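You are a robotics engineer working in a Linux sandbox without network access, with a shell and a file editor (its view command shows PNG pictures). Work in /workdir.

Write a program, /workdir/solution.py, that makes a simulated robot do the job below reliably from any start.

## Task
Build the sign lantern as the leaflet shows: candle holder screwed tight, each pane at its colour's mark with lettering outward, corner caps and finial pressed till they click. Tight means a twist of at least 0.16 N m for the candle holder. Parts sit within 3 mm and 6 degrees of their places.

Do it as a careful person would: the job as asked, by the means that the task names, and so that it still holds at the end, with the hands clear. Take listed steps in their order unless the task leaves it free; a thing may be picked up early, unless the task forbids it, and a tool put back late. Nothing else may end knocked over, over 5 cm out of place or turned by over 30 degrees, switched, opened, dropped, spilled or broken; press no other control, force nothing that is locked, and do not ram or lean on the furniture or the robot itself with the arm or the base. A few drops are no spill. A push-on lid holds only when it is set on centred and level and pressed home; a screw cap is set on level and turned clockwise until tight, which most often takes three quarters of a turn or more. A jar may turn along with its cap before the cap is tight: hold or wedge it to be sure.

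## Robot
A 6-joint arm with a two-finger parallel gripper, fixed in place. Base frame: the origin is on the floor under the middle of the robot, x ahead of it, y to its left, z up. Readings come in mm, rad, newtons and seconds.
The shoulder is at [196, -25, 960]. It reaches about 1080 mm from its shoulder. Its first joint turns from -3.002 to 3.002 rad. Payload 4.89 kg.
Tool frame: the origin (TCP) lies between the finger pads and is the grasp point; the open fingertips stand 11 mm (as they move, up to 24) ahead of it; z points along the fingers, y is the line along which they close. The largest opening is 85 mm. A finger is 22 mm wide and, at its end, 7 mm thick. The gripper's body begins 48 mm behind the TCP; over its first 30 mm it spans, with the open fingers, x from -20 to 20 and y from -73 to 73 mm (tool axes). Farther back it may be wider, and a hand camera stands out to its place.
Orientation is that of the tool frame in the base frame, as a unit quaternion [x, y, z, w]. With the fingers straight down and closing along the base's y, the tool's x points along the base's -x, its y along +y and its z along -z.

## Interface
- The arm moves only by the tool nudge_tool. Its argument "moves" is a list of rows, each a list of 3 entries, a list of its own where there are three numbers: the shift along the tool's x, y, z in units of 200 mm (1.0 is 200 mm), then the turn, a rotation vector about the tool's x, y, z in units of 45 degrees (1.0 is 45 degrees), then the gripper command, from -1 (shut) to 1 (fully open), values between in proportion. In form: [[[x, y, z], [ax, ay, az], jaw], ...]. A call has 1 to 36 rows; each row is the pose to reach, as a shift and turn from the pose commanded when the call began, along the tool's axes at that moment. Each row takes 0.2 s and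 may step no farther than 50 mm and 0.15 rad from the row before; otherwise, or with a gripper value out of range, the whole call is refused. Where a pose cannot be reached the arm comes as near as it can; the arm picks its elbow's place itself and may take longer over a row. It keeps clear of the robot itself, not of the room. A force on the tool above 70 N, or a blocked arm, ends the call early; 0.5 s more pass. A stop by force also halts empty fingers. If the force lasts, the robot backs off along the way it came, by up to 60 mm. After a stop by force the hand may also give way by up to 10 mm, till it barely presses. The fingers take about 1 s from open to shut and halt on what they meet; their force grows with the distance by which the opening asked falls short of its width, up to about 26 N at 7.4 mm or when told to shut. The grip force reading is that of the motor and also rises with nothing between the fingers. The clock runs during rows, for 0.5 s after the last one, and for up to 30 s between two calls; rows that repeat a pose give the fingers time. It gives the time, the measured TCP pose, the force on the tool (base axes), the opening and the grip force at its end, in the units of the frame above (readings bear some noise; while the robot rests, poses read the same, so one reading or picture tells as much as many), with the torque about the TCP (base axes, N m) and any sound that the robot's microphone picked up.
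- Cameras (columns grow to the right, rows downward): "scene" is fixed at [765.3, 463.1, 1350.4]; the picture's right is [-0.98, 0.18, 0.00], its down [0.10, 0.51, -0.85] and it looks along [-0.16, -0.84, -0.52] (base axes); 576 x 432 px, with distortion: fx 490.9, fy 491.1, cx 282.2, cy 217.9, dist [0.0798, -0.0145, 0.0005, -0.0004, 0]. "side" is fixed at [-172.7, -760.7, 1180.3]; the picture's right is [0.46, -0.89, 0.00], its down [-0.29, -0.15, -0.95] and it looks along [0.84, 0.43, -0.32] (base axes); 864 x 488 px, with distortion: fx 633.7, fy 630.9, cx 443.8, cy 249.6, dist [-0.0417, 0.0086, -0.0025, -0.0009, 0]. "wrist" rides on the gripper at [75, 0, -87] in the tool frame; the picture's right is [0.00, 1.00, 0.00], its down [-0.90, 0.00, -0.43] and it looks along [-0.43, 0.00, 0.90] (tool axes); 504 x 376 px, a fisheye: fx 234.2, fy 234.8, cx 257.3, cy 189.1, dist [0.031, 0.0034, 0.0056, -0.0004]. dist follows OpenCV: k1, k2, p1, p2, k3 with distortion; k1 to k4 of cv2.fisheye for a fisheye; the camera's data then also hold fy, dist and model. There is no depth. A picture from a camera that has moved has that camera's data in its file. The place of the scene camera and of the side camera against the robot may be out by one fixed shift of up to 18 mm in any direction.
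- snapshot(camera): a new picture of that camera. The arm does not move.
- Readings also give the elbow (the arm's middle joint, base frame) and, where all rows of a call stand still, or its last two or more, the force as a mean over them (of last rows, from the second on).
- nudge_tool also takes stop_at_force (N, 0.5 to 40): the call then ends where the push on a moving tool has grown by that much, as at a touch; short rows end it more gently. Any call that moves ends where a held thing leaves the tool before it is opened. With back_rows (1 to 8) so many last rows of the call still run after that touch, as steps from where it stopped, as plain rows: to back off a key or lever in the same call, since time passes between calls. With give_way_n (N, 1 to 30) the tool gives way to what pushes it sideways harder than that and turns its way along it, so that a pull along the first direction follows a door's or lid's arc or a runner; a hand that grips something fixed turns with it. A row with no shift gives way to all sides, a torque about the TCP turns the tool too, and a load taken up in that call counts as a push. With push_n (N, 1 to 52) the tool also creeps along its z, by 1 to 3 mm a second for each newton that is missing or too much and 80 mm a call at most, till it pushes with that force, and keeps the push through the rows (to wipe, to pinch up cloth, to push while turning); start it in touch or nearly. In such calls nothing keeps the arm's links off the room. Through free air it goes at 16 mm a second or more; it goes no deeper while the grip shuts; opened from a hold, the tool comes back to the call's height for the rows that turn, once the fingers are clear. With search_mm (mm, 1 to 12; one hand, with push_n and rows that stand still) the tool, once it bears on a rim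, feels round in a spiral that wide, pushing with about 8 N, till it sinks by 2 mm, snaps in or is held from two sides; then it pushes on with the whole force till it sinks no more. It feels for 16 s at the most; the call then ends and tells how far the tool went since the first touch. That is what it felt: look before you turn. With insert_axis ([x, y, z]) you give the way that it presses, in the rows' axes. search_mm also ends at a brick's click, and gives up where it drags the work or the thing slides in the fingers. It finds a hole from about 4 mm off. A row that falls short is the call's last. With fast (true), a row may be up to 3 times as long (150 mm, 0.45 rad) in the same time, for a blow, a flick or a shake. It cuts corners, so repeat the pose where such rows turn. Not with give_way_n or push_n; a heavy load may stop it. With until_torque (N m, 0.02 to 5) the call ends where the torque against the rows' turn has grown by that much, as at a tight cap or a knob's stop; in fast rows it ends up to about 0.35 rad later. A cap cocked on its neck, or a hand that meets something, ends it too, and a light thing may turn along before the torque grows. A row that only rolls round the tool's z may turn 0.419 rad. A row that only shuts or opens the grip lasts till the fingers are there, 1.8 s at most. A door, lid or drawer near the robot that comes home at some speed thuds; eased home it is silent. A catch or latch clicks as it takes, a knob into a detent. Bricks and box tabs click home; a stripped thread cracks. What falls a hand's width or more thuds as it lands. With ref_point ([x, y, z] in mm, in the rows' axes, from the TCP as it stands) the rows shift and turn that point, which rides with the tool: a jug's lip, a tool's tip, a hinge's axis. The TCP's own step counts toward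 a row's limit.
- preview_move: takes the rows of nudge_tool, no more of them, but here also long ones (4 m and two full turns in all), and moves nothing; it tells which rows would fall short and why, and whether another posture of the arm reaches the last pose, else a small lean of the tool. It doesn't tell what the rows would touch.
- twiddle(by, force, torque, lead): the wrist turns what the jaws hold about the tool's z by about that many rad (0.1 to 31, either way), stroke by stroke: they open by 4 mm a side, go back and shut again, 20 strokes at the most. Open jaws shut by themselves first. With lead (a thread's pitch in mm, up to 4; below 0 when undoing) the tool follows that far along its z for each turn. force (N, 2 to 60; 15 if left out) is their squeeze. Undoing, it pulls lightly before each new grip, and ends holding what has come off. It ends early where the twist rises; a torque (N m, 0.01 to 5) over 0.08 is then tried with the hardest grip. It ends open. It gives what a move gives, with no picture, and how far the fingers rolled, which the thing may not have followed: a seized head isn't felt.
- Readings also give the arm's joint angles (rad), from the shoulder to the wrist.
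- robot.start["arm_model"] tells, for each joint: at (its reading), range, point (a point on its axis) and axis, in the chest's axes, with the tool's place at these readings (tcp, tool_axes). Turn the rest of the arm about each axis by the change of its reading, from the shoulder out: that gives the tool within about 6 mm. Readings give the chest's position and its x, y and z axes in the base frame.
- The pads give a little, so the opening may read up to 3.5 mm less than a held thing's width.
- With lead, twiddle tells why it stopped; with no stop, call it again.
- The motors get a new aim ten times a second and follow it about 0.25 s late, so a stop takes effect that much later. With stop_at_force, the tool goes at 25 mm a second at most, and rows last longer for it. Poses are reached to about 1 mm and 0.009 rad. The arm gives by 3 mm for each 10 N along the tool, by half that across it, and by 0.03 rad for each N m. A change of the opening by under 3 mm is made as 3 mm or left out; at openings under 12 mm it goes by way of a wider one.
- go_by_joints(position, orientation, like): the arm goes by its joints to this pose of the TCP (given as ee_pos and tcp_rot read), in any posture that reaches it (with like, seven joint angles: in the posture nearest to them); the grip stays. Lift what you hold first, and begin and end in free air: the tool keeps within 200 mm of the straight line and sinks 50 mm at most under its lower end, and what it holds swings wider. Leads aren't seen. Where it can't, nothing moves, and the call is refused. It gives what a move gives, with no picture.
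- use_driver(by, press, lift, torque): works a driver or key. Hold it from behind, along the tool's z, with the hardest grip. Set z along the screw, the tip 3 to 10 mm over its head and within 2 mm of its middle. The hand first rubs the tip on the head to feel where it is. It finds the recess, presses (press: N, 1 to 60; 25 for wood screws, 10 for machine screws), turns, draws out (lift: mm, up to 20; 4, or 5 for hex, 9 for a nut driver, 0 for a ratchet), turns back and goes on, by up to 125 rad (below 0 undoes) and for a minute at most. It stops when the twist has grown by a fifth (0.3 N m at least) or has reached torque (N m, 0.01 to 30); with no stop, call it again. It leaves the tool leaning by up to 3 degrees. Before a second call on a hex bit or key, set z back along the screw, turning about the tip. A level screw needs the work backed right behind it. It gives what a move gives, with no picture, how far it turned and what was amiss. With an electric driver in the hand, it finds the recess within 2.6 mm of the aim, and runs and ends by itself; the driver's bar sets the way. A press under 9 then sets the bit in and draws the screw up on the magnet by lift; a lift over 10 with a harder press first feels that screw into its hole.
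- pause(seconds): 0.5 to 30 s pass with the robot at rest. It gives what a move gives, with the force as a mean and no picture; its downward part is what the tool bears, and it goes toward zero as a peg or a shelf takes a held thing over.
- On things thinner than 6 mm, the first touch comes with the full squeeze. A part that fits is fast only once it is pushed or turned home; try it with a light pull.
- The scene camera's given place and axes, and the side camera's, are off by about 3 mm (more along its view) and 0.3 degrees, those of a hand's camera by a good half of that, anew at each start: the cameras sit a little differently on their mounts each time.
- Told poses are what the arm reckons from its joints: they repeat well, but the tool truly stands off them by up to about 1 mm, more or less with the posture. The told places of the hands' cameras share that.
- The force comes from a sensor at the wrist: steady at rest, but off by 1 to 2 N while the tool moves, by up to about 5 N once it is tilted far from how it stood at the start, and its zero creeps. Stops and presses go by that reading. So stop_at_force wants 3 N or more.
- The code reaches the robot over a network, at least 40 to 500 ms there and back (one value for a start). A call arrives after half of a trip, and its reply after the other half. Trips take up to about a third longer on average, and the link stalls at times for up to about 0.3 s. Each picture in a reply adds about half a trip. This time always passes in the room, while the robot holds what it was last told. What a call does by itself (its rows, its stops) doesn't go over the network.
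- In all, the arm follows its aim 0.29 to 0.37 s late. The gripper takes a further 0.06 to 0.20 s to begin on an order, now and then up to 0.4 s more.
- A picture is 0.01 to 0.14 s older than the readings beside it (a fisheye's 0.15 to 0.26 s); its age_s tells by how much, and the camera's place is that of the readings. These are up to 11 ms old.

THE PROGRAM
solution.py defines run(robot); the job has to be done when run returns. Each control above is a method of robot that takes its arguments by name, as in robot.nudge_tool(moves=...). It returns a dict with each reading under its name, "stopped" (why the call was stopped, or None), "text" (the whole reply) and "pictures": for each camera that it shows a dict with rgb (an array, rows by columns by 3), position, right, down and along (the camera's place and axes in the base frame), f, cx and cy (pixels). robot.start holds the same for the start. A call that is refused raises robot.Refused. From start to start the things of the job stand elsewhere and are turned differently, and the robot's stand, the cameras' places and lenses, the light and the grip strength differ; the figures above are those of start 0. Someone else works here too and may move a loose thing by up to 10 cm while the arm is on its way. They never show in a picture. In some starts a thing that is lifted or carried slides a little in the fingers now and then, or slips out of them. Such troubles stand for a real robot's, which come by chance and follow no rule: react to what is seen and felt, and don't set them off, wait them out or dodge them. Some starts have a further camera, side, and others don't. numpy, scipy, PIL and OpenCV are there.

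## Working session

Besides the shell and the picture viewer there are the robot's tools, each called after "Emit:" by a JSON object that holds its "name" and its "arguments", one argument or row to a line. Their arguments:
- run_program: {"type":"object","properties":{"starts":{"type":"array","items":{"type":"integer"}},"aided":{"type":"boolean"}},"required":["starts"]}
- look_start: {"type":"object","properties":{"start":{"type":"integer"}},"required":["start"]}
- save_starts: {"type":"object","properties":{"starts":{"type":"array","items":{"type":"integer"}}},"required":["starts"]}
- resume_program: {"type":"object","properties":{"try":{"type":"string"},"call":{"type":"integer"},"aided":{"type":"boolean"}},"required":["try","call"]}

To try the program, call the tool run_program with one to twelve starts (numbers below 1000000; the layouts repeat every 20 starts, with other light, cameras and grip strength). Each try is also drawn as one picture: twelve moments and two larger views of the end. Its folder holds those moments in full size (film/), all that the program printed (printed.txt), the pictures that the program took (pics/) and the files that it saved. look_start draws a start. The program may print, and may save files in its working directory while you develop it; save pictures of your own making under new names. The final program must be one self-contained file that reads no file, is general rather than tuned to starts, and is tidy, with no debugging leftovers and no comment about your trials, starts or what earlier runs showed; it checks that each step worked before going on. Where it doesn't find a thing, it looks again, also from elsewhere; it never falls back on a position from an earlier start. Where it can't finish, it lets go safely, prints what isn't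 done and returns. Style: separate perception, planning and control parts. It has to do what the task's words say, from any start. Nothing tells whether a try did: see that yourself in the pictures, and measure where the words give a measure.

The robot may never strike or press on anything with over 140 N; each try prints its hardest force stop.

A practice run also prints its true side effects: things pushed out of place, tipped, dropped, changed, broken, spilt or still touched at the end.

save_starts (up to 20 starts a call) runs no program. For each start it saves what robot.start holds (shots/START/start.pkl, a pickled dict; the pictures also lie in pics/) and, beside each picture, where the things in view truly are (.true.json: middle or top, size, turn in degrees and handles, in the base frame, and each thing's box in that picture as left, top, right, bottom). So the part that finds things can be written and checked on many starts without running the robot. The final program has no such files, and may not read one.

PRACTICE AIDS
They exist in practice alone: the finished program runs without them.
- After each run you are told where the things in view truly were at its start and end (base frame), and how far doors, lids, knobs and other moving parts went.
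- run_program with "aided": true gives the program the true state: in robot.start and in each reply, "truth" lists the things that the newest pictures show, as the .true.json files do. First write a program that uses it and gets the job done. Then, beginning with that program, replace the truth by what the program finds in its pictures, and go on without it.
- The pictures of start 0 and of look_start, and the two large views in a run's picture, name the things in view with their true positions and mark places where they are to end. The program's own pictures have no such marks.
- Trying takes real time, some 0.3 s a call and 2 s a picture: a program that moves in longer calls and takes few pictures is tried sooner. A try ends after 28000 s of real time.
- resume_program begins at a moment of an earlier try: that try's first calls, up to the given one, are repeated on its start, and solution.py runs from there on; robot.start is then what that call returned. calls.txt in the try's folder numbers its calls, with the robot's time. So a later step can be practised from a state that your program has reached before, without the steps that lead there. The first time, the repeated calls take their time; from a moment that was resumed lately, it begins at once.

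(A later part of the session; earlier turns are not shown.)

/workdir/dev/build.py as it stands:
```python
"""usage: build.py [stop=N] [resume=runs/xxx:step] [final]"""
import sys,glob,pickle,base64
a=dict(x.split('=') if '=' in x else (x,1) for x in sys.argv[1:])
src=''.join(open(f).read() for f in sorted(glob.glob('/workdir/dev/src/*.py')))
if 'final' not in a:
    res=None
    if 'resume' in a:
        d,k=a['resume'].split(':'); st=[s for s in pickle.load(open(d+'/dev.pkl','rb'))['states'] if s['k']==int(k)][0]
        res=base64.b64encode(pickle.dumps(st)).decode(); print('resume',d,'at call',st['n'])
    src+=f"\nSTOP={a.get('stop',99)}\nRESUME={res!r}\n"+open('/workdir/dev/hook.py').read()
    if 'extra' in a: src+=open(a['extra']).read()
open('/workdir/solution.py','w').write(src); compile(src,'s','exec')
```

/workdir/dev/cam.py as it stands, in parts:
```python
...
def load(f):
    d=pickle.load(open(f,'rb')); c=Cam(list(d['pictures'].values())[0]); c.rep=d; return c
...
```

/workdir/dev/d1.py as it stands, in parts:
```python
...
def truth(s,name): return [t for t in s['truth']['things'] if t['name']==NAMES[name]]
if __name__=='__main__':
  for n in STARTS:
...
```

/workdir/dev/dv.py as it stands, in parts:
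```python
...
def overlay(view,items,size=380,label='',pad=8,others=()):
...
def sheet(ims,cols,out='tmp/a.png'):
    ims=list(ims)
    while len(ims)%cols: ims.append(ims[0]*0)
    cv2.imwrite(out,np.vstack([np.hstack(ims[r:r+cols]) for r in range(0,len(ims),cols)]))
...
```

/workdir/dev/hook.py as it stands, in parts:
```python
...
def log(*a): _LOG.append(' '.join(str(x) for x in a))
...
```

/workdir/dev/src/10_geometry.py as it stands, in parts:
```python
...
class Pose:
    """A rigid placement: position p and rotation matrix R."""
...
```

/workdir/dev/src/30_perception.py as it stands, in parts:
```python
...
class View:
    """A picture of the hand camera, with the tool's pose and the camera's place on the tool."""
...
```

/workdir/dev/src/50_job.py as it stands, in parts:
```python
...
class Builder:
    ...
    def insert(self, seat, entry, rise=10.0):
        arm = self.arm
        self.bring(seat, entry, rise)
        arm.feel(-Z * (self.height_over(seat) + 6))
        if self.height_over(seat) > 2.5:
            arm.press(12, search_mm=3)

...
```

```bash
cd /workdir && sed -n '/^mount/,$p' runs/009_start21/log.txt | cut -c1-420
```

```text
mount [ 75.4  -0.3 -84.3] base [ 542.  -451.9  757.4] yaw -48.4 tilt 0.0
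   candle holder [ 431.5 -590.7  733.4] yaw 0.0 tilt 0.0
   candle [ 382.9 -544.5  733.4] yaw 0.0 tilt 0.0
   chimney [ 489.4 -645.6  733.4] yaw 0.0 tilt 0.0
   post [ 852.8 -266.8  749.4] yaw -138.6 tilt 0.0
   post [ 710.4 -391.6  749.4] yaw -138.6 tilt 0.0
   post [ 757.1 -354.   749.4] yaw -138.6 tilt 0.0
   post [ 801.3 -308.3  749.4] yaw -138.6 tilt 0.0
   top frame [ 704.9 -182.9  741.4] yaw 42.9 tilt 0.0
   corner cap [ 571.2 -229.4  733.4] yaw 0.0 tilt 0.0
   corner cap [ 677.2 -344.   733.4] yaw 0.0 tilt 0.0
   corner cap [ 641.9 -305.5  733.4] yaw 0.0 tilt 0.0
   corner cap [ 606.7 -267.2  733.4] yaw 0.0 tilt 0.0
   roof [ 251.2 -615.9  733.4] yaw 46.3 tilt 0.0
   finial [ 335.6 -498.6  733.4] yaw 0.0 tilt 0.0
   yellow pane [ 372.1 -730.8  733.4] yaw 46.3 tilt 0.0
   blue pane [ 309.6 -671.1  733.4] yaw 46.2 tilt 0.0
   orange pane [ 402.8 -760.8  733.4] yaw 46.3 tilt 0.0
   green pane [ 340.5 -700.9  733.4] yaw 46.2 tilt 0.0
==== 1 candle holder
#27 travel.move n=26  t=63.5 p=[431.0, -590.9, 835.6] F=[0.5, 0.1, 0.2] T=[-0.01, 0.05, 0.04] w=63.3/0.1 joints allow a turn about the tool's z of: [3.142, -2.793]
#28 LOOK 13 run.fit_holder.take [ 431.  -590.9  835.5]
    fit HOLDER [ 431.8 -590.6  733.4] yaw 120.0 tilt 0.0 sup 0.76/139 d=[0.36, 0.07, 0.0] r=[ 0.  0. -0.]
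#29 take.move n=9  t=66.1 p=[432.0, -591.1, 810.4] F=[-0.7, -0.1, -0.7] T=[0.0, -0.1, 0.05] w=63.3/0.2 joints allow a turn about the tool's z of: [3.142, -2.793]
#30 take.feel n=10 {'stop_at_force': 8.0} t=68.8 p=[431.5, -591.2, 761.0] F=[0.4, -0.4, 0.1] T=[0.04, 0.04, 0.05] w=63.3/0.0 joints allow a turn about the tool's z of: [3.142, -2.793]
#31 LOOK 14 run.fit_holder.take [ 431.7 -591.1  761.4]
    fit HOLDER [ 431.8 -590.5  733.4] yaw 120.0 tilt 0.0 sup 0.63/280 d=[0.01, 0.16, 0.0] r=[0. 0. 0.]
#32 settle.move n=5  t=70.7 p=[431.7, -590.0, 761.1] F=[0.2, -0.4, -0.1] T=[0.03, -0.01, 0.04] w=63.3/0.1 joints allow a turn about the tool's z of: [3.142, -2.793]
#33 take.work_fingers n=3  t=72.6 p=[431.7, -590.0, 761.2] F=[0.1, 0.3, 2.8] T=[0.0, 0.02, 0.04] w=43.5/26.2 mean force: [0.13, 0.08, 1.36] | joints allow a turn about the tool's z of: [3.142, -2.793]
#34 LOOK 15 run.fit_holder.take [ 431.7 -590.1  761.5]
    fit HOLDER [ 431.5 -590.4  733.4] yaw 120.0 tilt 0.2 sup 0.51/126 d=[-0.37, -0.02, 0.0] r=[-0. -0. -0.]
#35 travel.move n=25  t=78.4 p=[541.2, -451.6, 824.0] F=[-0.2, -0.3, -1.8] T=[0.02, -0.03, 0.0] w=43.5/26.3 joints allow a turn about the tool's z of: [4.887, -1.047]
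#36 LOOK 16 fit_holder.bring.measure [ 541.2 -451.7  824.3]
    fit HOLDER [ 542.  -450.7  795.8] yaw -123.1 tilt 2.4 sup 0.68/124 d=[0.48, 1.12, -0.44] r=[ 2.2 -1.4  0. ]
    fit BASE [ 542.  -451.9  757.4] yaw -48.4 tilt 0.0 sup 1.00/174 d=[-0.0, 0.08, 0.0] r=[0. 0. 0.]
#37 bring.move n=5  t=80.3 p=[541.5, -451.6, 804.6] F=[0.6, 0.4, -0.7] T=[-0.07, 0.05, 0.02] w=43.5/26.9 joints allow a turn about the tool's z of: [4.887, -1.047]
#38 LOOK 17 fit_holder.bring.measure [ 541.5 -451.6  804.7]
    fit HOLDER [ 541.7 -451.2  772.4] yaw -123.1 tilt 3.3 sup 0.77/126 d=[-0.02, 0.36, -3.76] r=[-2.8  1.8 -0. ]
    fit BASE [ 542.1 -451.9  757.4] yaw -48.4 tilt 0.0 sup 0.97/201 d=[0.1, -0.01, 0.0] r=[ 0.  0. -0.]
#39 settle.move n=5  t=82.1 p=[541.2, -454.1, 808.5] F=[0.2, 0.2, -1.7] T=[-0.05, 0.03, 0.02] w=43.5/26.4 joints allow a turn about the tool's z of: [4.887, -1.047]
#40 fit_holder.feel n=20 {'stop_at_force': 4.0} t=85.7 p=[541.1, -453.5, 797.3] F=[1.0, 1.0, -0.8] T=[-0.02, -0.06, 0.03] w=43.5/26.5 joints allow a turn about the tool's z of: [4.887, -1.047] | stopped in row 15: the force on the tool changed by as much as was asked; the commanded pose now lies on the row's line, as far along as the tool got
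#41 LOOK 18 <module>.run.fit_holder [ 541.3 -453.8  797.4]
#42 run.fit_holder n=10 {'push_n': 12, 'until_torque': 0.25} t=88.5 p=[541.2, -452.6, 790.9] F=[-1.8, 8.7, 10.0] T=[0.04, 0.05, 0.08] w=43.5/26.3 joints allow a turn about the tool's z of: [4.189, -1.745]
#43 run.fit_holder n=10 {'push_n': 12, 'until_torque': 0.25} t=91.2 p=[541.2, -452.1, 790.7] F=[-1.7, 8.3, 9.8] T=[0.09, 0.04, 0.06] w=43.5/26.5 joints allow a turn about the tool's z of: [3.491, -2.443]
#44 run.fit_holder n=10 {'push_n': 12, 'until_torque': 0.25} t=93.9 p=[541.5, -451.5, 790.9] F=[1.8, 11.7, 10.2] T=[-0.02, 0.15, 0.07] w=43.5/26.3 joints allow a turn about the tool's z of: [2.793, -3.142]
#45 run.fit_holder n=10 {'push_n': 12, 'until_torque': 0.25} t=96.7 p=[542.0, -451.6, 790.7] F=[0.8, 10.2, 9.9] T=[0.12, -0.05, 0.07] w=43.5/26.7 joints allow a turn about the tool's z of: [2.094, -3.84]
#46 run.fit_holder n=10 {'push_n': 12, 'until_torque': 0.25} t=99.3 p=[542.3, -452.1, 790.3] F=[0.8, 8.5, 9.3] T=[0.01, -0.21, 0.06] w=43.5/26.6 joints allow a turn about the tool's z of: [1.396, -4.538]
#47 fit_holder.work_fingers n=3  t=101.9 p=[542.3, -452.1, 790.3] F=[0.1, -0.5, -0.4] T=[0.05, -0.01, 0.03] w=60.4/0.0 mean force: [0.22, -0.3, -0.24] | joints allow a turn about the tool's z of: [1.396, -4.538]
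#48 fit_holder.move n=22  t=107.0 p=[540.8, -454.2, 785.2] F=[0.1, -0.5, -0.1] T=[0.05, 0.0, 0.01] w=60.4/0.0 joints allow a turn about the tool's z of: [4.189, -1.745]
#49 fit_holder.move n=8  t=109.3 p=[540.9, -454.0, 785.6] F=[0.4, 0.2, -0.7] T=[-0.05, 0.04, 0.02] w=60.4/0.0 joints allow a turn about the tool's z of: [4.887, -1.047]
#50 fit_holder.work_fingers n=3  t=111.2 p=[540.9, -454.0, 785.6] F=[0.4, 0.0, -0.6] T=[-0.03, 0.04, 0.04] w=44.1/25.8 mean force: [0.27, 0.03, -0.56] | joints allow a turn about the tool's z of: [4.887, -1.047]
#51 run.fit_holder n=10 {'push_n': 12, 'until_torque': 0.25} t=113.8 p=[540.1, -453.0, 785.3] F=[-5.8, 6.9, 11.9] T=[-0.15, 0.0, 0.1] w=44.1/27.3 joints allow a turn about the tool's z of: [4.189, -1.745]
#52 run.fit_holder n=10 {'push_n': 12, 'until_torque': 0.25} t=116.5 p=[540.0, -451.4, 785.2] F=[-5.6, 12.2, 12.5] T=[-0.01, 0.03, 0.08] w=44.1/26.3 joints allow a turn about the tool's z of: [3.491, -2.443]
#53 run.fit_holder n=10 {'push_n': 12, 'until_torque': 0.25} t=119.2 p=[541.0, -450.5, 784.9] F=[-2.8, 14.7, 13.0] T=[-0.03, -0.03, 0.08] w=44.1/26.5 joints allow a turn about the tool's z of: [2.793, -3.142]
#54 run.fit_holder n=10 {'push_n': 12, 'until_torque': 0.25} t=121.9 p=[542.3, -450.6, 784.7] F=[0.5, 14.6, 12.1] T=[-0.09, -0.11, 0.06] w=44.1/26.4 joints allow a turn about the tool's z of: [2.094, -3.84]
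#55 run.fit_holder n=10 {'push_n': 12, 'until_torque': 0.25} t=124.6 p=[543.1, -451.3, 784.5] F=[2.9, 11.3, 13.3] T=[-0.05, -0.15, 0.03] w=44.1/26.1 joints allow a turn about the tool's z of: [1.396, -4.538]
#56 fit_holder.work_fingers n=3  t=126.9 p=[543.1, -451.2, 784.5] F=[-0.2, 0.0, -0.7] T=[-0.03, -0.04, 0.02] w=60.4/0.0 mean force: [-0.14, 0.16, -0.59] | joints allow a turn about the tool's z of: [1.396, -4.538]
#57 fit_holder.move n=22  t=132.0 p=[541.3, -454.6, 779.3] F=[0.0, -0.4, -0.5] T=[0.02, 0.0, 0.01] w=60.4/0.1 joints allow a turn about the tool's z of: [4.189, -1.745]
#58 fit_holder.move n=8  t=134.3 p=[541.3, -454.4, 779.2] F=[0.2, -0.3, -1.1] T=[0.02, 0.01, 0.02] w=60.4/0.1 joints allow a turn about the tool's z of: [4.887, -1.047]
#59 fit_holder.work_fingers n=3  t=136.0 p=[540.9, -454.1, 780.1] F=[-0.3, 0.2, 1.7] T=[0.05, 0.02, 0.01] w=44.1/26.7 mean force: [-0.42, 0.36, 1.06] | joints allow a turn about the tool's z of: [4.887, -1.047]
#60 run.fit_holder n=10 {'push_n': 12, 'until_torque': 0.25} t=139.5 p=[539.9, -452.9, 780.3] F=[-5.9, 6.0, 11.9] T=[0.06, 0.02, 0.15] w=44.1/26.7 joints allow a turn about the tool's z of: [4.189, -1.745]
#61 run.fit_holder n=10 {'push_n': 12, 'until_torque': 0.25} t=142.2 p=[540.5, -451.6, 780.2] F=[-5.1, 10.0, 12.4] T=[-0.06, 0.11, 0.14] w=44.1/26.8 joints allow a turn about the tool's z of: [3.491, -2.443]
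#62 run.fit_holder n=10 {'push_n': 12, 'until_torque': 0.25} t=145.3 p=[541.6, -451.4, 779.9] F=[-2.2, 12.3, 12.0] T=[-0.26, 0.07, 0.17] w=44.1/26.8 joints allow a turn about the tool's z of: [2.793, -3.142]
#63 run.fit_holder n=10 {'push_n': 12, 'until_torque': 0.25} t=149.2 p=[542.1, -452.1, 780.0] F=[0.7, 8.9, 11.6] T=[-0.19, 0.13, 0.19] w=44.1/26.3 joints allow a turn about the tool's z of: [2.094, -3.84]
#64 run.fit_holder n=10 {'push_n': 12, 'until_torque': 0.25} t=152.6 p=[541.6, -452.6, 780.0] F=[-0.5, 7.7, 13.3] T=[-0.09, 0.22, 0.22] w=43.5/26.1 joints allow a turn about the tool's z of: [1.396, -4.538]
#65 fit_holder.work_fingers n=3  t=154.7 p=[541.6, -452.5, 780.0] F=[0.1, 0.3, -0.3] T=[-0.05, 0.02, 0.0] w=60.0/0.0 mean force: [0.17, 0.16, -0.24] | joints allow a turn about the tool's z of: [1.396, -4.538]
#66 fit_holder.move n=22  t=159.8 p=[540.9, -454.4, 776.8] F=[-1.0, -0.1, 6.6] T=[-0.02, -0.08, -0.13] w=60.8/1.4 joints allow a turn about the tool's z of: [4.189, -1.745]
#67 fit_holder.move n=8  t=162.1 p=[540.7, -454.1, 776.7] F=[-0.7, 0.3, 6.0] T=[-0.09, 0.01, -0.12] w=61.2/1.1 joints allow a turn about the tool's z of: [4.887, -1.047]
#68 fit_holder.work_fingers n=3  t=164.2 p=[540.6, -454.3, 780.2] F=[-1.9, 1.1, 12.8] T=[0.07, -0.01, 0.02] w=43.5/26.2 mean force: [-1.36, 1.0, 11.57] | joints allow a turn about the tool's z of: [4.887, -1.047]
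#69 run.fit_holder n=10 {'push_n': 12, 'until_torque': 0.25} t=167.1 p=[540.0, -453.9, 780.1] F=[0.4, -1.2, 1.5] T=[-0.04, 0.03, -0.09] w=43.5/26.2 joints allow a turn about the tool's z of: [4.712, -1.396] | stopped in row 6: the torque grew by the amount asked; the commanded pose is now the measured one
#70 LOOK 19 <module>.run.fit_holder [ 540.1 -454.1  780.3]
#71 let_go.work_fingers n=3  t=168.8 p=[540.1, -453.9, 780.2] F=[0.2, 0.2, -0.1] T=[-0.04, 0.04, 0.02] w=58.7/0.0 mean force: [0.21, 0.11, -0.11] | joints allow a turn about the tool's z of: [4.712, -1.396]
#72 let_go.move n=6  t=170.7 p=[540.1, -454.5, 834.7] F=[-0.3, 0.6, -0.8] T=[-0.11, -0.04, 0.0] w=58.7/0.0 joints allow a turn about the tool's z of: [4.712, -1.396]
==== 2 candle
#73 travel.move n=21  t=175.8 p=[383.3, -544.9, 851.2] F=[0.2, -0.2, -0.2] T=[0.01, 0.0, 0.01] w=33.6/0.0 joints allow a turn about the tool's z of: [3.142, -2.793]
#74 LOOK 20 <lambda>.fit_simple.take [ 383.2 -544.8  851.4]
    fit CANDLE [ 383.4 -544.4  733.4] yaw 120.0 tilt 0.0 sup 0.84/128 d=[0.45, 0.07, 0.0] r=[ 0.  0. -0.]
#75 take.move n=9  t=178.3 p=[384.3, -544.8, 826.4] F=[0.2, -0.6, 0.1] T=[0.07, 0.02, 0.03] w=33.6/0.0 joints allow a turn about the tool's z of: [3.142, -2.793]
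#76 take.feel n=10 {'stop_at_force': 8.0} t=181.0 p=[384.3, -544.5, 776.2] F=[0.2, -0.2, -0.1] T=[0.02, 0.02, 0.02] w=33.6/0.0 joints allow a turn about the tool's z of: [3.142, -2.793]
#77 LOOK 21 <lambda>.fit_simple.take [ 384.2 -544.4  776.3]
    fit CANDLE [ 383.5 -544.4  733.4] yaw 120.0 tilt 0.0 sup 0.76/258 d=[0.12, -0.02, 0.0] r=[0. 0. 0.]
#78 settle.move n=5  t=182.9 p=[383.2, -544.6, 776.2] F=[-0.1, -0.3, -0.4] T=[0.02, -0.04, 0.02] w=33.6/0.1 joints allow a turn about the tool's z of: [3.142, -2.793]
#79 take.work_fingers n=3  t=184.8 p=[383.2, -544.6, 776.2] F=[0.0, -0.3, -0.1] T=[0.01, -0.02, 0.02] w=16.0/26.8 mean force: [0.02, -0.07, -0.13] | joints allow a turn about the tool's z of: [3.142, -2.793]
#80 LOOK 22 <lambda>.fit_simple.take [ 383.5 -544.6  776.4]
    fit CANDLE [ 384.  -544.   733.4] yaw 120.0 tilt 0.2 sup 0.54/77 d=[0.58, 0.49, 0.0] r=[ 0. -0.  0.]
#81 travel.move n=14  t=188.5 p=[542.1, -452.5, 852.7] F=[-0.5, 0.2, -0.5] T=[-0.05, -0.08, 0.02] w=16.0/27.5 joints allow a turn about the tool's z of: [3.142, -2.793]
#82 LOOK 23 insert.bring.measure [ 542.4 -452.3  852.7]
    fit CANDLE [ 543.1 -453.   808.5] yaw 131.7 tilt 0.9 sup 0.66/75 d=[0.27, -1.42, -1.28] r=[-0.8 -0.3 -0. ]
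    fit BASE [ 542.1 -452.3  757.4] yaw -48.4 tilt 0.0 sup 0.98/208 d=[0.01, -0.47, 0.0] r=[ 0.  0. -0.]
#83 bring.move n=5  t=190.3 p=[541.9, -452.5, 834.2] F=[0.2, -0.6, 0.0] T=[0.05, 0.04, 0.03] w=16.0/27.1 joints allow a turn about the tool's z of: [3.142, -2.793]
#84 LOOK 24 insert.bring.measure [ 542.3 -452.5  834.3]
    fit CANDLE [ 542.7 -452.7  789.7] yaw 131.6 tilt 0.5 sup 0.68/74 d=[-0.14, -0.33, -0.32] r=[ 0.  -0.1 -0. ]
    fit BASE [ 542.  -452.4  757.4] yaw -48.4 tilt 0.0 sup 0.99/182 d=[-0.06, -0.02, 0.0] r=[0. 0. 0.]
#85 settle.move n=5  t=192.2 p=[540.9, -452.6, 834.4] F=[0.4, -0.5, -0.5] T=[0.04, 0.06, 0.02] w=16.0/26.9 joints allow a turn about the tool's z of: [3.142, -2.793]
#86 insert.feel n=24 {'stop_at_force': 4.0} t=194.7 p=[541.7, -452.8, 828.4] F=[1.0, -0.5, -1.4] T=[-0.04, 0.01, 0.01] w=16.0/26.6 joints allow a turn about the tool's z of: [3.142, -2.793] | stopped in row 10: the force on the tool changed by as much as was asked; the commanded pose now lies on the row's line, as far along as the tool got
#87 insert.press n=6 {'push_n': 12, 'insert_axis': [-0.02, -0.01, 1.0], 'search_mm': 3} t=202.6 p=[543.5, -452.4, 818.9] F=[-0.9, -0.3, 0.0] T=[-0.01, 0.05, 0.03] w=16.0/26.6 mean force: [0.9, -0.96, 6.22] | joints allow a turn about the tool's z of: [3.142, -2.793] | the tool went since the first touch: [1.7, 0.1, 0.1] | stopped in row 6: it sank and bears again, or is held from two sides; the commanded pose is now 
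#88 LOOK 25 run.<lambda>.fit_simple [ 543.6 -452.6  818.9]
#89 let_go.work_fingers n=3  t=204.4 p=[544.5, -452.9, 819.0] F=[-0.3, -0.4, -0.6] T=[0.02, -0.04, 0.02] w=29.6/0.1 mean force: [-0.54, -0.32, -0.5] | joints allow a turn about the tool's z of: [3.142, -2.793]
#90 let_go.move n=6  t=206.2 p=[545.5, -453.0, 873.4] F=[0.2, 0.1, -0.7] T=[-0.05, 0.04, -0.01] w=29.6/0.0 joints allow a turn about the tool's z of: [3.142, -2.793]
==== 3 chimney
#91 travel.move n=13  t=209.6 p=[490.4, -645.8, 861.8] F=[0.2, -0.2, 0.2] T=[0.01, 0.01, 0.03] w=56.8/0.0 joints allow a turn about the tool's z of: [3.142, -2.793]
#92 LOOK 26 <lambda>.fit_simple.take [ 490.5 -645.9  862.1]
    fit CHIMNEY [ 489.4 -645.7  733.4] yaw 120.0 tilt 0.0 sup 0.84/140 d=[-0.01, -0.11, 0.0] r=[ 0.  0. -0.]
#93 take.move n=9  t=212.3 p=[490.5, -646.2, 837.3] F=[0.1, 0.2, 0.2] T=[-0.06, 0.03, 0.04] w=56.8/0.0 joints allow a turn about the tool's z of: [3.142, -2.793]
#94 take.feel n=10 {'stop_at_force': 8.0} t=215.0 p=[490.7, -645.9, 786.9] F=[-0.1, -0.2, -0.1] T=[-0.01, 0.0, 0.03] w=56.4/0.0 joints allow a turn about the tool's z of: [3.142, -2.793]
#95 LOOK 27 <lambda>.fit_simple.take [ 490.7 -645.9  787.3]
    fit CHIMNEY [ 489.5 -645.5  733.4] yaw 120.0 tilt 0.0 sup 0.87/264 d=[0.01, 0.19, 0.0] r=[0. 0. 0.]
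#96 settle.move n=5  t=216.8 p=[489.7, -645.9, 787.1] F=[-0.1, -0.2, -0.2] T=[0.02, 0.0, 0.04] w=56.8/0.0 joints allow a turn about the tool's z of: [3.142, -2.793]
#97 take.work_fingers n=3  t=218.5 p=[489.7, -645.9, 787.1] F=[-0.1, 0.1, 0.0] T=[-0.03, 0.0, 0.02] w=36.9/26.4 mean force: [-0.03, -0.05, -0.05] | joints allow a turn about the tool's z of: [3.142, -2.793]
#98 LOOK 28 <lambda>.fit_simple.take [ 489.5 -646.   787.3]
    fit CHIMNEY [ 489.1 -645.4  733.4] yaw 120.0 tilt 0.2 sup 0.98/85 d=[-0.12, 0.19, 0.0] r=[0. 0. 0.]
#99 travel.move n=15  t=222.4 p=[543.7, -452.8, 903.2] F=[-0.4, -0.3, -1.6] T=[0.03, -0.06, 0.02] w=36.9/26.6 joints allow a turn about the tool's z of: [3.142, -2.793]
#100 LOOK 29 insert.bring.measure [ 543.6 -453.1  903.2]
    fit CHIMNEY [ 543.4 -453.   848.8] yaw 131.8 tilt 0.3 sup 0.78/85 d=[0.37, -0.35, -0.56] r=[ 0.1 -0.1 -0. ]
    fit BASE [ 541.9 -452.8  757.4] yaw -48.5 tilt 0.0 sup 0.90/214 d=[-0.15, -0.47, 0.0] r=[ 0.   0.  -0.1]
#101 bring.move n=5  t=224.2 p=[541.4, -453.1, 885.3] F=[0.2, -0.2, -0.8] T=[0.0, 0.04, 0.04] w=36.9/26.0 joints allow a turn about the tool's z of: [3.142, -2.793]
#102 LOOK 30 insert.bring.measure [ 541.8 -453.1  885.3]
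    fit CHIMNEY [ 542.  -453.   830.6] yaw 131.8 tilt 0.4 sup 0.80/85 d=[0.31, -0.03, -0.2] r=[ 0.1 -0.1 -0. ]
    fit BASE [ 542.2 -452.5  757.4] yaw -48.4 tilt 0.0 sup 0.92/194 d=[0.29, 0.28, 0.0] r=[0.  0.  0.1]
#103 insert.feel n=36 {'stop_at_force': 4.0} t=232.3 p=[542.0, -453.6, 850.0] F=[-0.1, -0.1, -0.3] T=[0.0, 0.0, 0.02] w=36.9/26.4 joints allow a turn about the tool's z of: [3.142, -2.793]
#104 insert.feel n=29 {'stop_at_force': 4.0} t=237.4 p=[541.9, -453.7, 829.7] F=[0.5, -0.2, 0.4] T=[0.0, 0.04, -0.01] w=36.9/25.5 joints allow a turn about the tool's z of: [3.142, -2.793] | stopped in row 23: the force on the tool changed by as much as was asked; the commanded pose now lies on the row's line, as far along as the tool got
#105 insert.press n=6 {'push_n': 12, 'insert_axis': [0.0, 0.0, 1.0], 'search_mm': 3} t=244.7 p=[540.7, -450.4, 829.7] F=[0.9, -0.9, 0.4] T=[-0.01, 0.0, 0.0] w=36.9/26.6 mean force: [0.85, 0.83, 7.23] | joints allow a turn about the tool's z of: [3.142, -2.793] | the tool went since the first touch: [-1.1, 3.1, 0.1] | stopped in row 6: it sank and bears again, or is held from two sides; the commanded pose is now the m
#106 LOOK 31 run.<lambda>.fit_simple [ 541.  -450.3  829.8]
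#107 let_go.work_fingers n=3  t=246.5 p=[540.7, -450.4, 829.8] F=[0.0, -0.1, 0.1] T=[0.02, -0.01, 0.01] w=52.1/0.1 mean force: [0.14, -0.18, 0.16] | joints allow a turn about the tool's z of: [3.142, -2.793]
#108 let_go.move n=6  t=248.3 p=[539.5, -448.9, 884.8] F=[0.5, 0.1, -1.1] T=[-0.04, 0.04, 0.01] w=52.1/0.0 joints allow a turn about the tool's z of: [3.142, -2.793]
==== 4 post
#109 travel.move n=28  t=253.3 p=[863.9, -250.6, 914.7] F=[-1.2, -0.2, -1.1] T=[-0.03, -0.11, 0.06] w=35.9/0.1 out of reach, approached as far as the arm can: row 21 (row 21: joint 3 at its end (1 is at the shoulder); short by 3.0 mm and 0.017 rad) | joints allow a turn about the tool's z of: [0.873, -5.061]
#110 LOOK 32 fit_post.fit_simple.take [ 864.1 -250.8  914.4]
    fit POST [ 851.  -266.4  749.4] yaw 43.0 tilt 0.0 sup 0.83/172 d=[-1.86, 0.4, 0.0] r=[0.  0.  1.6]
#111 take.move n=9  t=254.7 p=[869.0, -244.2, 911.2] F=[-0.8, -0.3, -0.4] T=[-0.02, -0.07, 0.03] w=35.9/0.0 out of reach, approached as far as the arm can: row 3 (row 3: joint 3 at its end (1 is at the shoulder); short by 8.0 mm and 0.0 rad) | joints allow a turn about the tool's z of: [0.873, -5.061]
#112 take.feel n=15 {'stop_at_force': 8.0} t=258.6 p=[854.2, -267.1, 843.4] F=[-0.8, -0.3, -0.6] T=[-0.03, -0.05, 0.04] w=35.9/0.1 joints allow a turn about the tool's z of: [1.047, -5.061]
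#113 LOOK 33 fit_post.fit_simple.take [ 854.6 -267.   843.6]
    fit POST [ 849.8 -268.5  749.4] yaw 41.9 tilt 0.0 sup 0.64/326 d=[-1.18, -2.12, 0.0] r=[ 0.   0.  -1.1]
#114 settle.move n=5  t=260.4 p=[849.4, -268.9, 843.9] F=[-0.8, 0.1, -0.5] T=[-0.04, -0.06, 0.03] w=35.9/0.1 joints allow a turn about the tool's z of: [0.873, -5.061]
#115 take.work_fingers n=3  t=262.1 p=[849.4, -268.9, 843.9] F=[-1.1, 0.3, -0.4] T=[-0.07, -0.1, 0.07] w=18.1/27.0 mean force: [-0.76, 0.23, -0.3] | joints allow a turn about the tool's z of: [0.873, -5.061]
#116 LOOK 34 fit_post.fit_simple.take [ 849.9 -268.9  843.6]
    fit POST [ 849.3 -269.7  749.4] yaw 45.0 tilt 0.2 sup 0.92/103 d=[-0.6, -1.03, -0.0] r=[-0.   0.   3.1]
#117 travel.move n=29  t=263.8 p=[845.6, -269.7, 923.0] F=[-0.7, 0.3, -0.3] T=[-0.05, -0.08, 0.05] w=18.1/26.3 out of reach, approached as far as the arm can: row 4 (row 4: joint 3 at its end (1 is at the shoulder); short by 20.0 mm and 0.0 rad) | joints allow a turn about the tool's z of: [0.873, -5.061]
#118 LOOK 35 insert.bring.measure [ 846.1 -269.9  923.1]
    fit POST [ 846.8 -269.7  828.9] yaw 45.1 tilt 0.8 sup 0.93/99 d=[0.82, 0.89, 0.1] r=[ 0.4 -0.3 -0.1]
    fit BASE [ 536.  -454.6  757.4] yaw -48.0 tilt 0.0 sup 0.97/91 d=[-6.18, -2.08, 0.0] r=[0.  0.  0.4]
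#119 bring.move n=12  t=267.1 p=[643.2, -49.2, 869.6] F=[-0.8, -0.4, -1.0] T=[0.01, -0.08, 0.02] w=18.1/26.3 joints allow a turn about the tool's z of: [0.698, -5.411]
#120 LOOK 36 insert.bring.measure [643.7 -49.4 869.7]
    fit POST [643.8 -50.4 775.6] yaw 45.5 tilt 0.5 sup 0.90/99 d=[-0.19, -0.15, 0.01] r=[-0.1  0.1 -0. ]
    fit BASE [ 541.6 -455.5  757.4] yaw -48.3 tilt 0.0 sup 0.85/108 d=[5.64, -0.91, 0.0] r=[ 0.   0.  -0.3]
#121 settle.move n=16  t=270.1 p=[342.2, -49.9, 869.4] F=[0.2, -0.8, -0.4] T=[0.04, 0.0, 0.03] w=18.1/26.3 out of reach, approached as far as the arm can: row 11 (row 11: the arm would meet the robot's body; short by 24.0 mm and 0.087 rad) | joints allow a turn about the tool's z of: [2.094, -4.014]
#122 settle.move n=16  t=271.0 p=[341.1, -50.1, 869.2] F=[0.1, -0.7, -0.6] T=[0.02, 0.01, 0.02] w=18.1/26.8 out of reach, approached as far as the arm can: row 1 (row 1: the arm would meet the robot's body; short by 9.0 mm and 0.0 rad) | joints allow a turn about the tool's z of: [2.094, -4.014]
#123 settle.move n=16  t=271.9 p=[341.1, -50.1, 869.2] F=[0.2, -0.6, -0.5] T=[0.03, 0.02, 0.0] w=18.1/26.4 out of reach, approached as far as the arm can: row 1 (row 1: the arm would meet the robot's body; short by 10.0 mm and 0.0 rad) | joints allow a turn about the tool's z of: [2.094, -4.014]
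#124 settle.move n=16  t=272.8 p=[341.1, -50.1, 869.2] F=[0.1, -0.6, -0.8] T=[0.0, 0.01, 0.01] w=18.1/26.4 out of reach, approached as far as the arm can: row 1 (row 1: the arm would meet the robot's body; short by 10.0 mm and 0.0 rad) | joints allow a turn about the tool's z of: [2.094, -4.014]
#125 insert.feel n=24 {'stop_at_force': 4.0} t=274.5 p=[341.0, -50.1, 868.3] F=[-0.7, -0.6, -0.6] T=[0.02, -0.08, 0.08] w=18.1/26.7 out of reach, approached as far as the arm can: row 5 (row 5: the arm would meet the robot's body; short by 4.0 mm and 0.0 rad) | joints allow a turn about the tool's z of: [0.0, -4.014]
#126 insert.press n=6 {'push_n': 12, 'insert_axis': [0.53, 0.0, 0.85], 'search_mm': 3} t=287.2 p=[341.0, -50.1, 868.3] F=[-0.4, -0.7, -0.7] T=[0.02, -0.06, 0.05] w=18.1/27.2 mean force: [-0.48, -0.6, -0.61] | out of reach, approached as far as the arm can: row 1, 2, 3, 4, 5, 6 (row 1: the arm would meet the robot's body; short by 0.0 mm and 0.0 rad) | joints allow a turn about the tool's z of: [0.0, -4.014]
#127 LOOK 37 run.fit_post.fit_simple [341.3 -50.1 868.1]
#128 let_go.work_fingers n=3  t=288.8 p=[341.0, -50.1, 868.3] F=[-0.6, -0.4, 0.0] T=[-0.01, -0.08, 0.06] w=31.9/0.1 mean force: [-0.5, -0.58, -0.33] | joints allow a turn about the tool's z of: [0.0, -4.014] | heard: thud, thud
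#129 let_go.move n=6  t=290.7 p=[332.7, -21.2, 915.0] F=[-0.6, -1.0, -0.5] T=[0.04, -0.11, 0.07] w=31.9/0.1 joints allow a turn about the tool's z of: [1.92, -4.014]
==== 5 post
#130 travel.move n=28  t=294.1 p=[141.3, 154.7, 912.5] F=[0.0, -0.1, -0.6] T=[0.01, 0.04, -0.02] w=35.9/0.1 out of reach, approached as far as the arm can: row 13 (row 13: joint 6 at its end (1 is at the shoulder); short by 21.0 mm and 0.105 rad) | joints allow a turn about the tool's z of: [0.0, -6.109]
#131 LOOK 38 fit_post.fit_simple.take [141.8 154.4 912.5]
    fit POST [ 710.4 -391.6  749.4] yaw 131.4 tilt 0.0 sup 0.00/0 d=[0.0, 0.0, 0.0] r=[0. 0. 0.]
#132 take.move n=26  t=295.5 p=[115.0, 140.2, 912.3] F=[-0.2, 0.7, -0.4] T=[-0.1, 0.0, 0.05] w=35.9/0.0 out of reach, approached as far as the arm can: row 3 (row 3: the arm would meet the robot's body; short by 33.0 mm and 0.0 rad) | joints allow a turn about the tool's z of: [0.0, 0.0]
#133 take.feel n=36 {'stop_at_force': 8.0} t=296.4 p=[114.8, 139.2, 912.0] F=[-0.1, 1.0, -0.2] T=[-0.12, 0.01, 0.05] w=35.9/0.0 out of reach, approached as far as the arm can: row 1 (row 1: the arm would meet the robot's body; short by 4.0 mm and 0.0 rad) | joints allow a turn about the tool's z of: [0.0, 0.0]
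#134 take.feel n=36 {'stop_at_force': 8.0} t=297.3 p=[114.8, 139.2, 912.1] F=[-0.4, 1.2, -0.2] T=[-0.15, -0.05, 0.06] w=35.9/0.0 out of reach, approached as far as the arm can: row 1 (row 1: the arm would meet the robot's body; short by 5.0 mm and 0.0 rad) | joints allow a turn about the tool's z of: [0.0, 0.0]
#135 take.feel n=36 {'stop_at_force': 8.0} t=298.2 p=[114.8, 139.2, 912.1] F=[-0.4, 1.2, -0.4] T=[-0.16, -0.03, 0.08] w=35.9/0.1 out of reach, approached as far as the arm can: row 1 (row 1: the arm would meet the robot's body; short by 5.0 mm and 0.0 rad) | joints allow a turn about the tool's z of: [0.0, 0.0]
#136 take.feel n=36 {'stop_at_force': 8.0} t=299.1 p=[114.8, 139.2, 912.1] F=[-0.2, 1.0, -0.4] T=[-0.13, 0.01, 0.04] w=35.9/0.0 out of reach, approached as far as the arm can: row 1 (row 1: the arm would meet the robot's body; short by 5.0 mm and 0.0 rad) | joints allow a turn about the tool's z of: [0.0, 0.0]
#137 take.feel n=17 {'stop_at_force': 8.0} t=299.9 p=[114.8, 139.2, 912.1] F=[-0.3, 1.0, -0.2] T=[-0.13, -0.01, 0.05] w=35.9/0.1 out of reach, approached as far as the arm can: row 1 (row 1: the arm would meet the robot's body; short by 5.0 mm and 0.0 rad) | joints allow a turn about the tool's z of: [0.0, 0.0]
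#138 LOOK 39 fit_post.fit_simple.take [115.3 139.1 912.3]
    fit POST [ 710.4 -391.6  749.4] yaw 131.4 tilt 0.0 sup 0.00/0 d=[0.0, 0.0, 0.0] r=[0. 0. 0.]
#139 settle.move n=24  t=300.9 p=[114.8, 139.2, 912.1] F=[-0.5, 1.1, -0.5] T=[-0.15, -0.04, 0.07] w=35.9/0.1 out of reach, approached as far as the arm can: row 1 (row 1: the arm would meet the robot's body; short by 10.0 mm and 0.017 rad) | joints allow a turn about the tool's z of: [0.0, 0.0]
#140 settle.move n=23  t=302.0 p=[113.8, 144.4, 911.2] F=[-0.8, 0.1, -0.7] T=[-0.04, -0.05, 0.01] w=35.9/0.0 out of reach, approached as far as the arm can: row 2 (row 2: joint 6 at its end (1 is at the shoulder); short by 14.0 mm and 0.07 rad) | joints allow a turn about the tool's z of: [0.0, 0.0]
#141 settle.move n=14  t=302.9 p=[113.8, 144.3, 911.2] F=[-1.0, -0.1, -0.8] T=[-0.02, -0.08, 0.0] w=35.9/0.1 out of reach, approached as far as the arm can: row 1 (row 1: the arm would meet the robot's body; short by 24.0 mm and 0.14 rad) | joints allow a turn about the tool's z of: [0.0, 0.0]
#142 settle.move n=23  t=304.2 p=[141.2, 139.1, 909.4] F=[-1.0, 0.6, -0.2] T=[-0.1, -0.12, 0.04] w=35.9/0.1 out of reach, approached as far as the arm can: row 3 (row 3: joint 6 at its end (1 is at the shoulder); short by 9.0 mm and 0.052 rad) | joints allow a turn about the tool's z of: [0.0, -0.349]
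#143 settle.move n=14  t=305.1 p=[139.1, 139.1, 909.2] F=[-0.7, 0.5, -1.1] T=[-0.07, -0.02, 0.04] w=35.9/0.0 out of reach, approached as far as the arm can: row 1 (row 1: joint 6 at its end (1 is at the shoulder); short by 22.0 mm and 0.122 rad) | joints allow a turn about the tool's z of: [0.0, -0.175]
#144 settle.move n=23  t=306.2 p=[134.7, 133.3, 908.1] F=[-0.2, 0.4, -0.7] T=[-0.06, 0.01, 0.0] w=35.9/0.0 out of reach, approached as far as the arm can: row 2 (row 2: the arm would meet the robot's body; short by 23.0 mm and 0.07 rad) | joints allow a turn about the tool's z of: [0.0, 0.0]
#145 take.work_fingers n=3  t=308.1 p=[134.7, 133.3, 908.1] F=[-0.1, 0.5, -0.5] T=[-0.06, 0.01, 0.0] w=0.0/21.7 mean force: [-0.23, 0.42, -0.54] | joints allow a turn about the tool's z of: [0.0, 0.0]
Traceback (most recent call last):
  File "solution.py", line 1160, in run
    log(f'==== {k} {name}'); t = time.time(); step()
                                              ~~~~^^
  File "solution.py", line 1081, in fit_post
    self.fit_simple("post", Pose(corner), TENON, rise=25)
    ~~~~~~~~~~~~~~~^^^^^^^^^^^^^^^^^^^^^^^^^^^^^^^^^^^^^^
  File "solution.py", line 1071, in fit_simple
    self.take(part)
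    ~~~~~~~~~^^^^^^
  File "solution.py", line 997, in take
    raise Trouble("the fingers did not close on the part")
<run_path>.Trouble: the fingers did not close on the part
```

View /workdir/runs/009_start21/film.png

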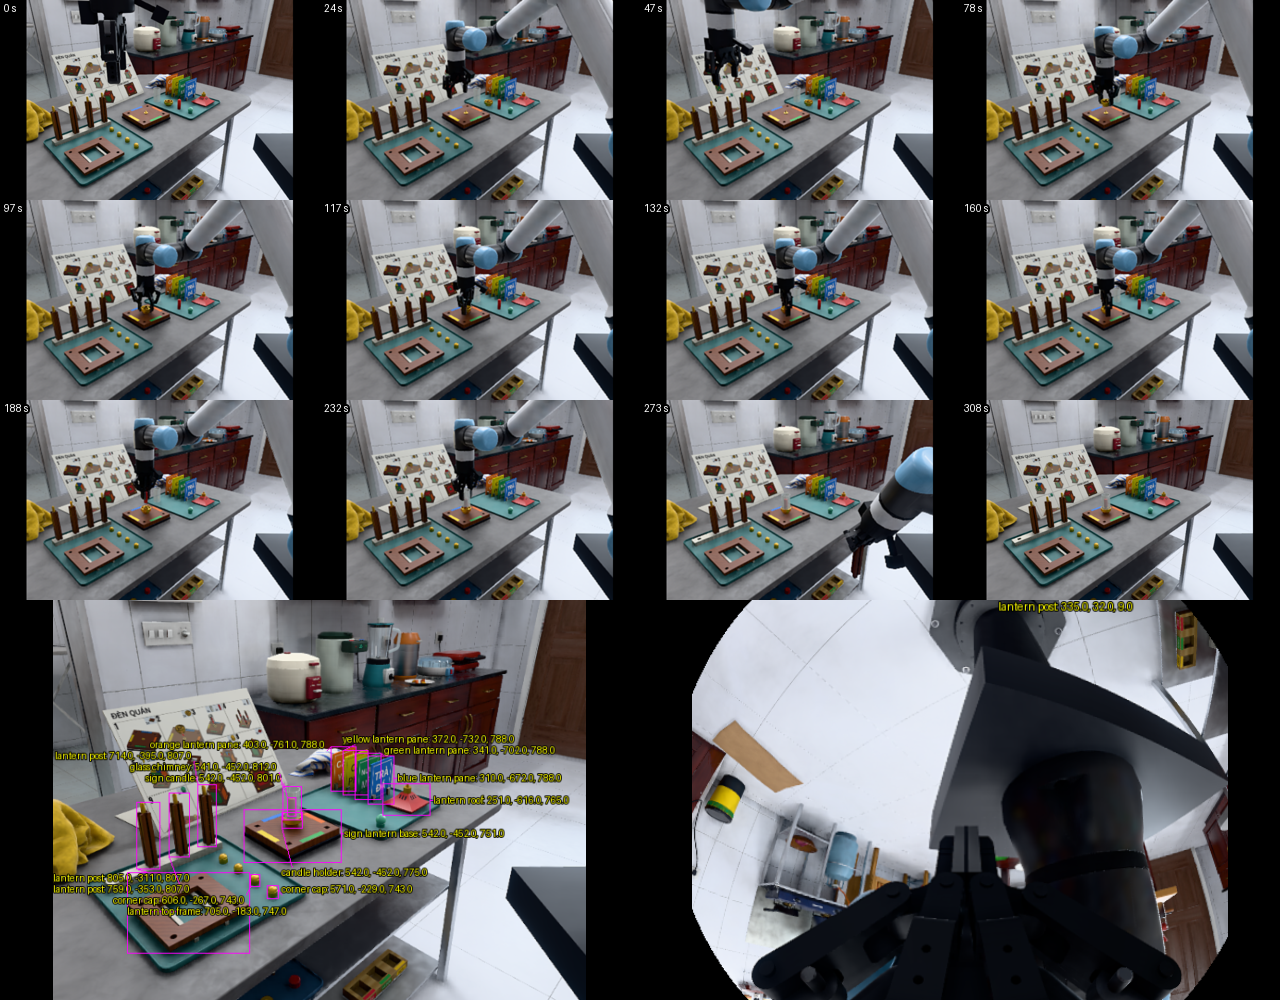

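```bash
cd /workdir
cat > dev/rv.py <<'E'
import sys; sys.path.insert(0,'/workdir/dev')
from dv import *
import time,json
class Run:
    def __init__(s,d):
        s.d=d if '/' in d else sorted(glob.glob(f'/workdir/runs/{d}*'))[0]; x=pickle.load(open(s.d+'/dev.pkl','rb')); s.meta=x['views']; s.states=x['states']
        s.files=sorted(glob.glob(s.d+'/pics/*_wrist.png'),key=lambda f:int(os.path.basename(f).split('_')[0]))[-len(s.meta):]
    def __getitem__(s,k):
        m=s.meta[k]; v=View(dict(rgb=cv2.imread(s.files[k])[...,::-1],f=1,cx=0,cy=0),Pose(*m['tool']),Pose(*(s.states[0]['mount'] if s.states else m['mount'])),m['opening']); v.lens.__dict__.update(m['lens'])
        v.fits=[(globals()[n],Pose(*p),su) for n,p,su in m['fits']]; v.who=m['who']; return v
if __name__=='__main__':
    # rv.py run cols size k[:fitindex] ... ; k alone with 'f' prefix = full picture
    r=Run(sys.argv[1]); cols=int(sys.argv[2]); size=int(sys.argv[3]); ims=[]
    for a in sys.argv[4:]:
        if a[0]=='f':
            v=r[int(a[1:])]; im=cv2.resize(v.image[...,::-1].astype(np.uint8),(size,size*376//504),interpolation=cv2.INTER_CUBIC); cv2.putText(im,a,(3,14),0,.5,(255,255,255),1)
            ims.append(im if all(x[0]=='f' for x in sys.argv[4:]) else cv2.copyMakeBorder(im,0,size-im.shape[0],0,0,0)); continue
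        k,*j=a.split(':'); v=r[int(k)]; f=[v.fits[int(i)] for i in j] if j else v.fits[:1]
        ims.append(overlay(v,[x[:2] for x in f],size,f'{a} {f[0][2]:.2f}'))
    sheet(ims,cols)
E
python dev/rv.py 009_start21 4 400 13 14 15 16 17 21 22 24 28 30 33 34; python - <<'E'
import pickle,numpy as np
np.set_printoptions(suppress=True,precision=3)
d=pickle.load(open('/workdir/shots/1/start.pkl','rb')); 
for k,v in d['arm_model'].items(): print(k,v)
print(d['chest position'],d['ee_pos'],d['text'][-400:])
E
```

```text
at [-0.66235, -0.21468, 0.0, 2.19091, 1.97676, 1.5708, -0.66305]
range [[-2.96706, 2.96706], [-1.65806, 1.95477], [0.0, 0.0], [0.03491, 2.86234], [-1.15192, 4.76475], [-2.96706, 2.96706], [-3.05433, 3.05433]]
point [[60.0, 0.0, 0.0], [144.9, 108.8, 0.0], [144.9, 108.8, 0.0], [-7.1, 61.2, 415.2], [277.0, -160.3, 260.6], [355.1, -60.2, 260.6], [434.0, -121.7, 160.7]]
axis [[0.0, 0.0, 1.0], [0.6149, 0.7886, 0.0], [0.0, 0.0, 0.0], [0.6149, 0.7886, 0.0], [-0.6149, -0.7886, 0.0], [-0.7886, 0.6149, -0.0005], [0.0004, -0.0003, -1.0]]
slides [False, False, False, False, False, False, False]
tcp [434.0, -121.7, 18.6]
tool_axes [[-1.0, -0.0008, -0.0004], [-0.0008, 1.0, -0.0003], [0.0004, -0.0003, -1.0]]
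[0.2, -0.2, 960.0] [434.0, -121.7, 978.6] clock: 0.0
ee_pos: [434.0, -121.7, 978.6]
tcp_rot: [0.0, 1.0, 0.0, 0.0]
contact_force: [0.0, 0.0, 0.0]
ft_torque: [0.0, 0.0, 0.0]
grip_width: 85.1
grip_force: 0.0
joint angles: [-0.661, -0.215, 0.0, 2.19, 1.977, 1.571, -0.663]
elbow: [-7.1, 61.1, 1375.1]
chest position: [0.2, -0.2, 960.0]
chest axes: [[1.0, 0.0, 0.0], [0.0, 1.0, 0.0], [0.0, 0.0, 1.0]]
```

View /workdir/tmp/a.png

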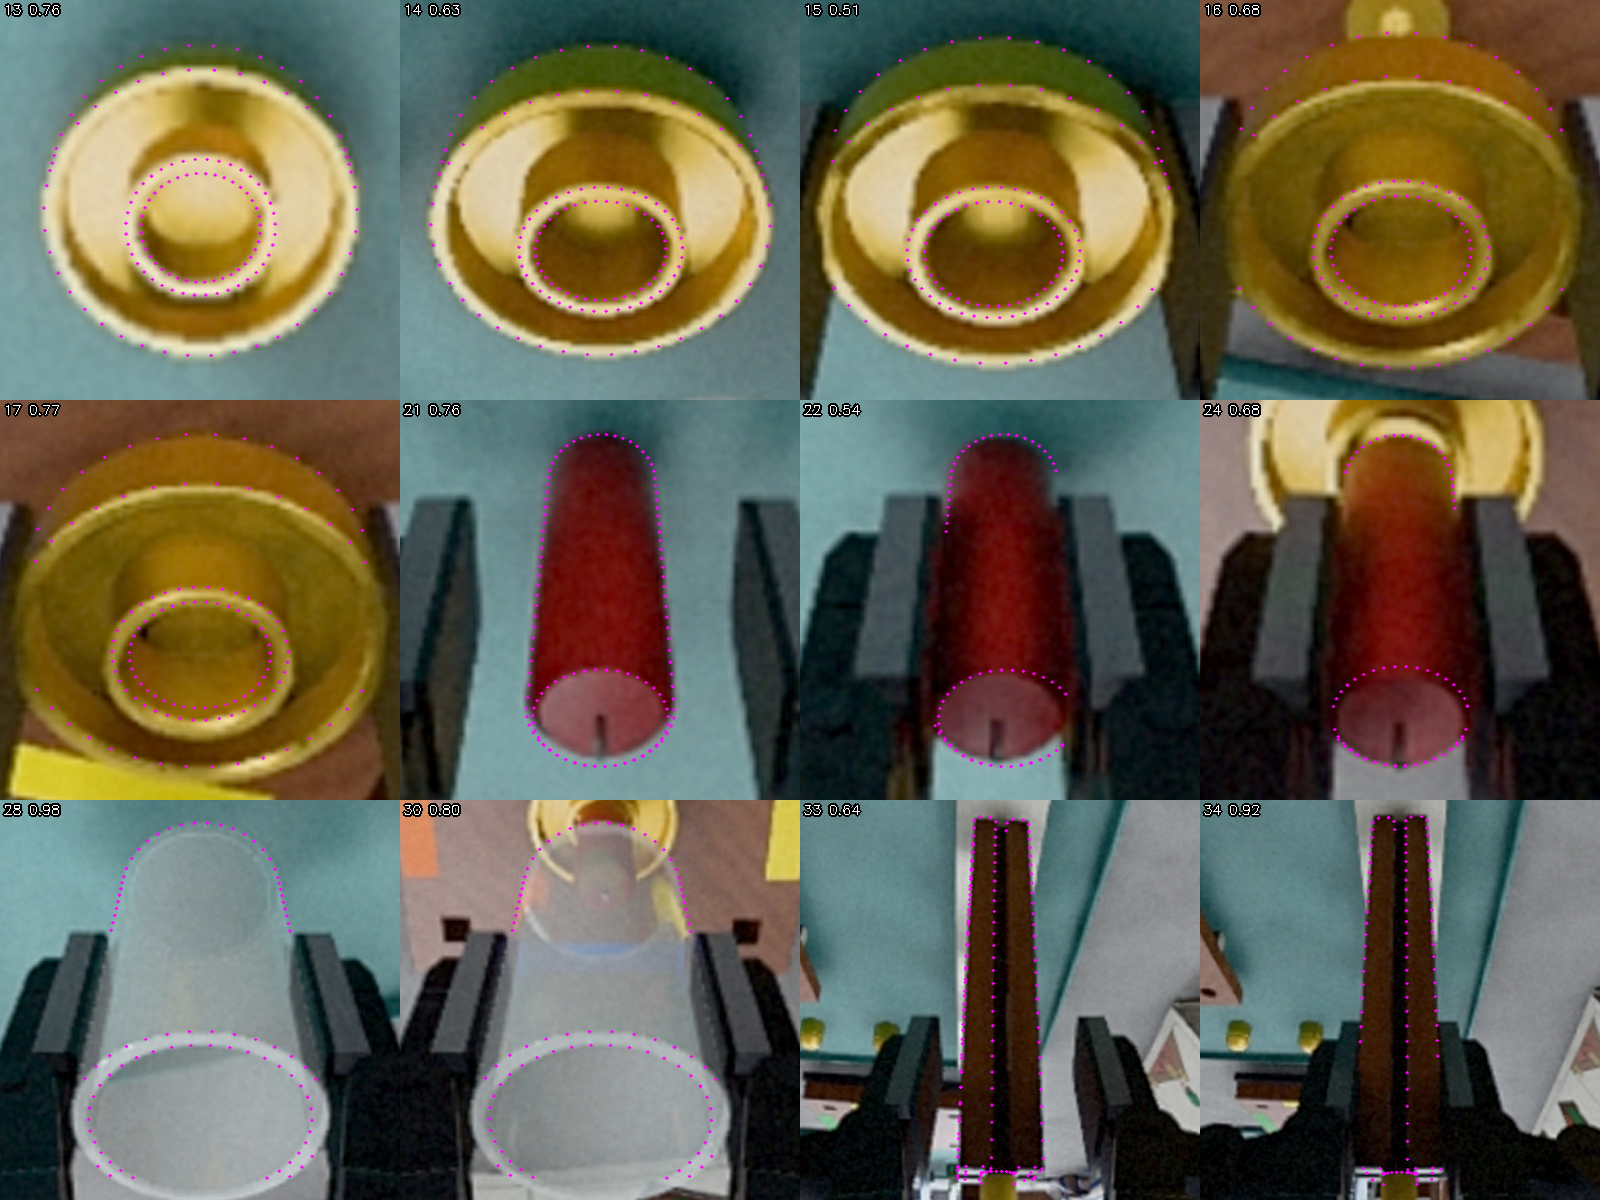

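```bash
cd /workdir && cat > dev/crop.py <<'E'
import sys; sys.path.insert(0,'/workdir/dev')
from rv import *
# crop.py run cols scale x0,y0,x1,y1 k...
r=Run(sys.argv[1]); cols=int(sys.argv[2]); sc=float(sys.argv[3]); x0,y0,x1,y1=map(int,sys.argv[4].split(',')); ims=[]
for k in sys.argv[5:]:
    im=cv2.resize(r[int(k)].image[y0:y1,x0:x1,::-1],None,fx=sc,fy=sc,interpolation=cv2.INTER_CUBIC); im=(255*(np.clip(im,0,255)/255)**.75).astype(np.uint8)
    cv2.putText(im,k,(3,14),0,.5,(255,0,255),2); ims.append(im)
sheet(ims,cols)
E
python dev/crop.py 009_start21 5 2.2 180,150,340,330 15 16 17 18 19
```

```text
(no output)
```

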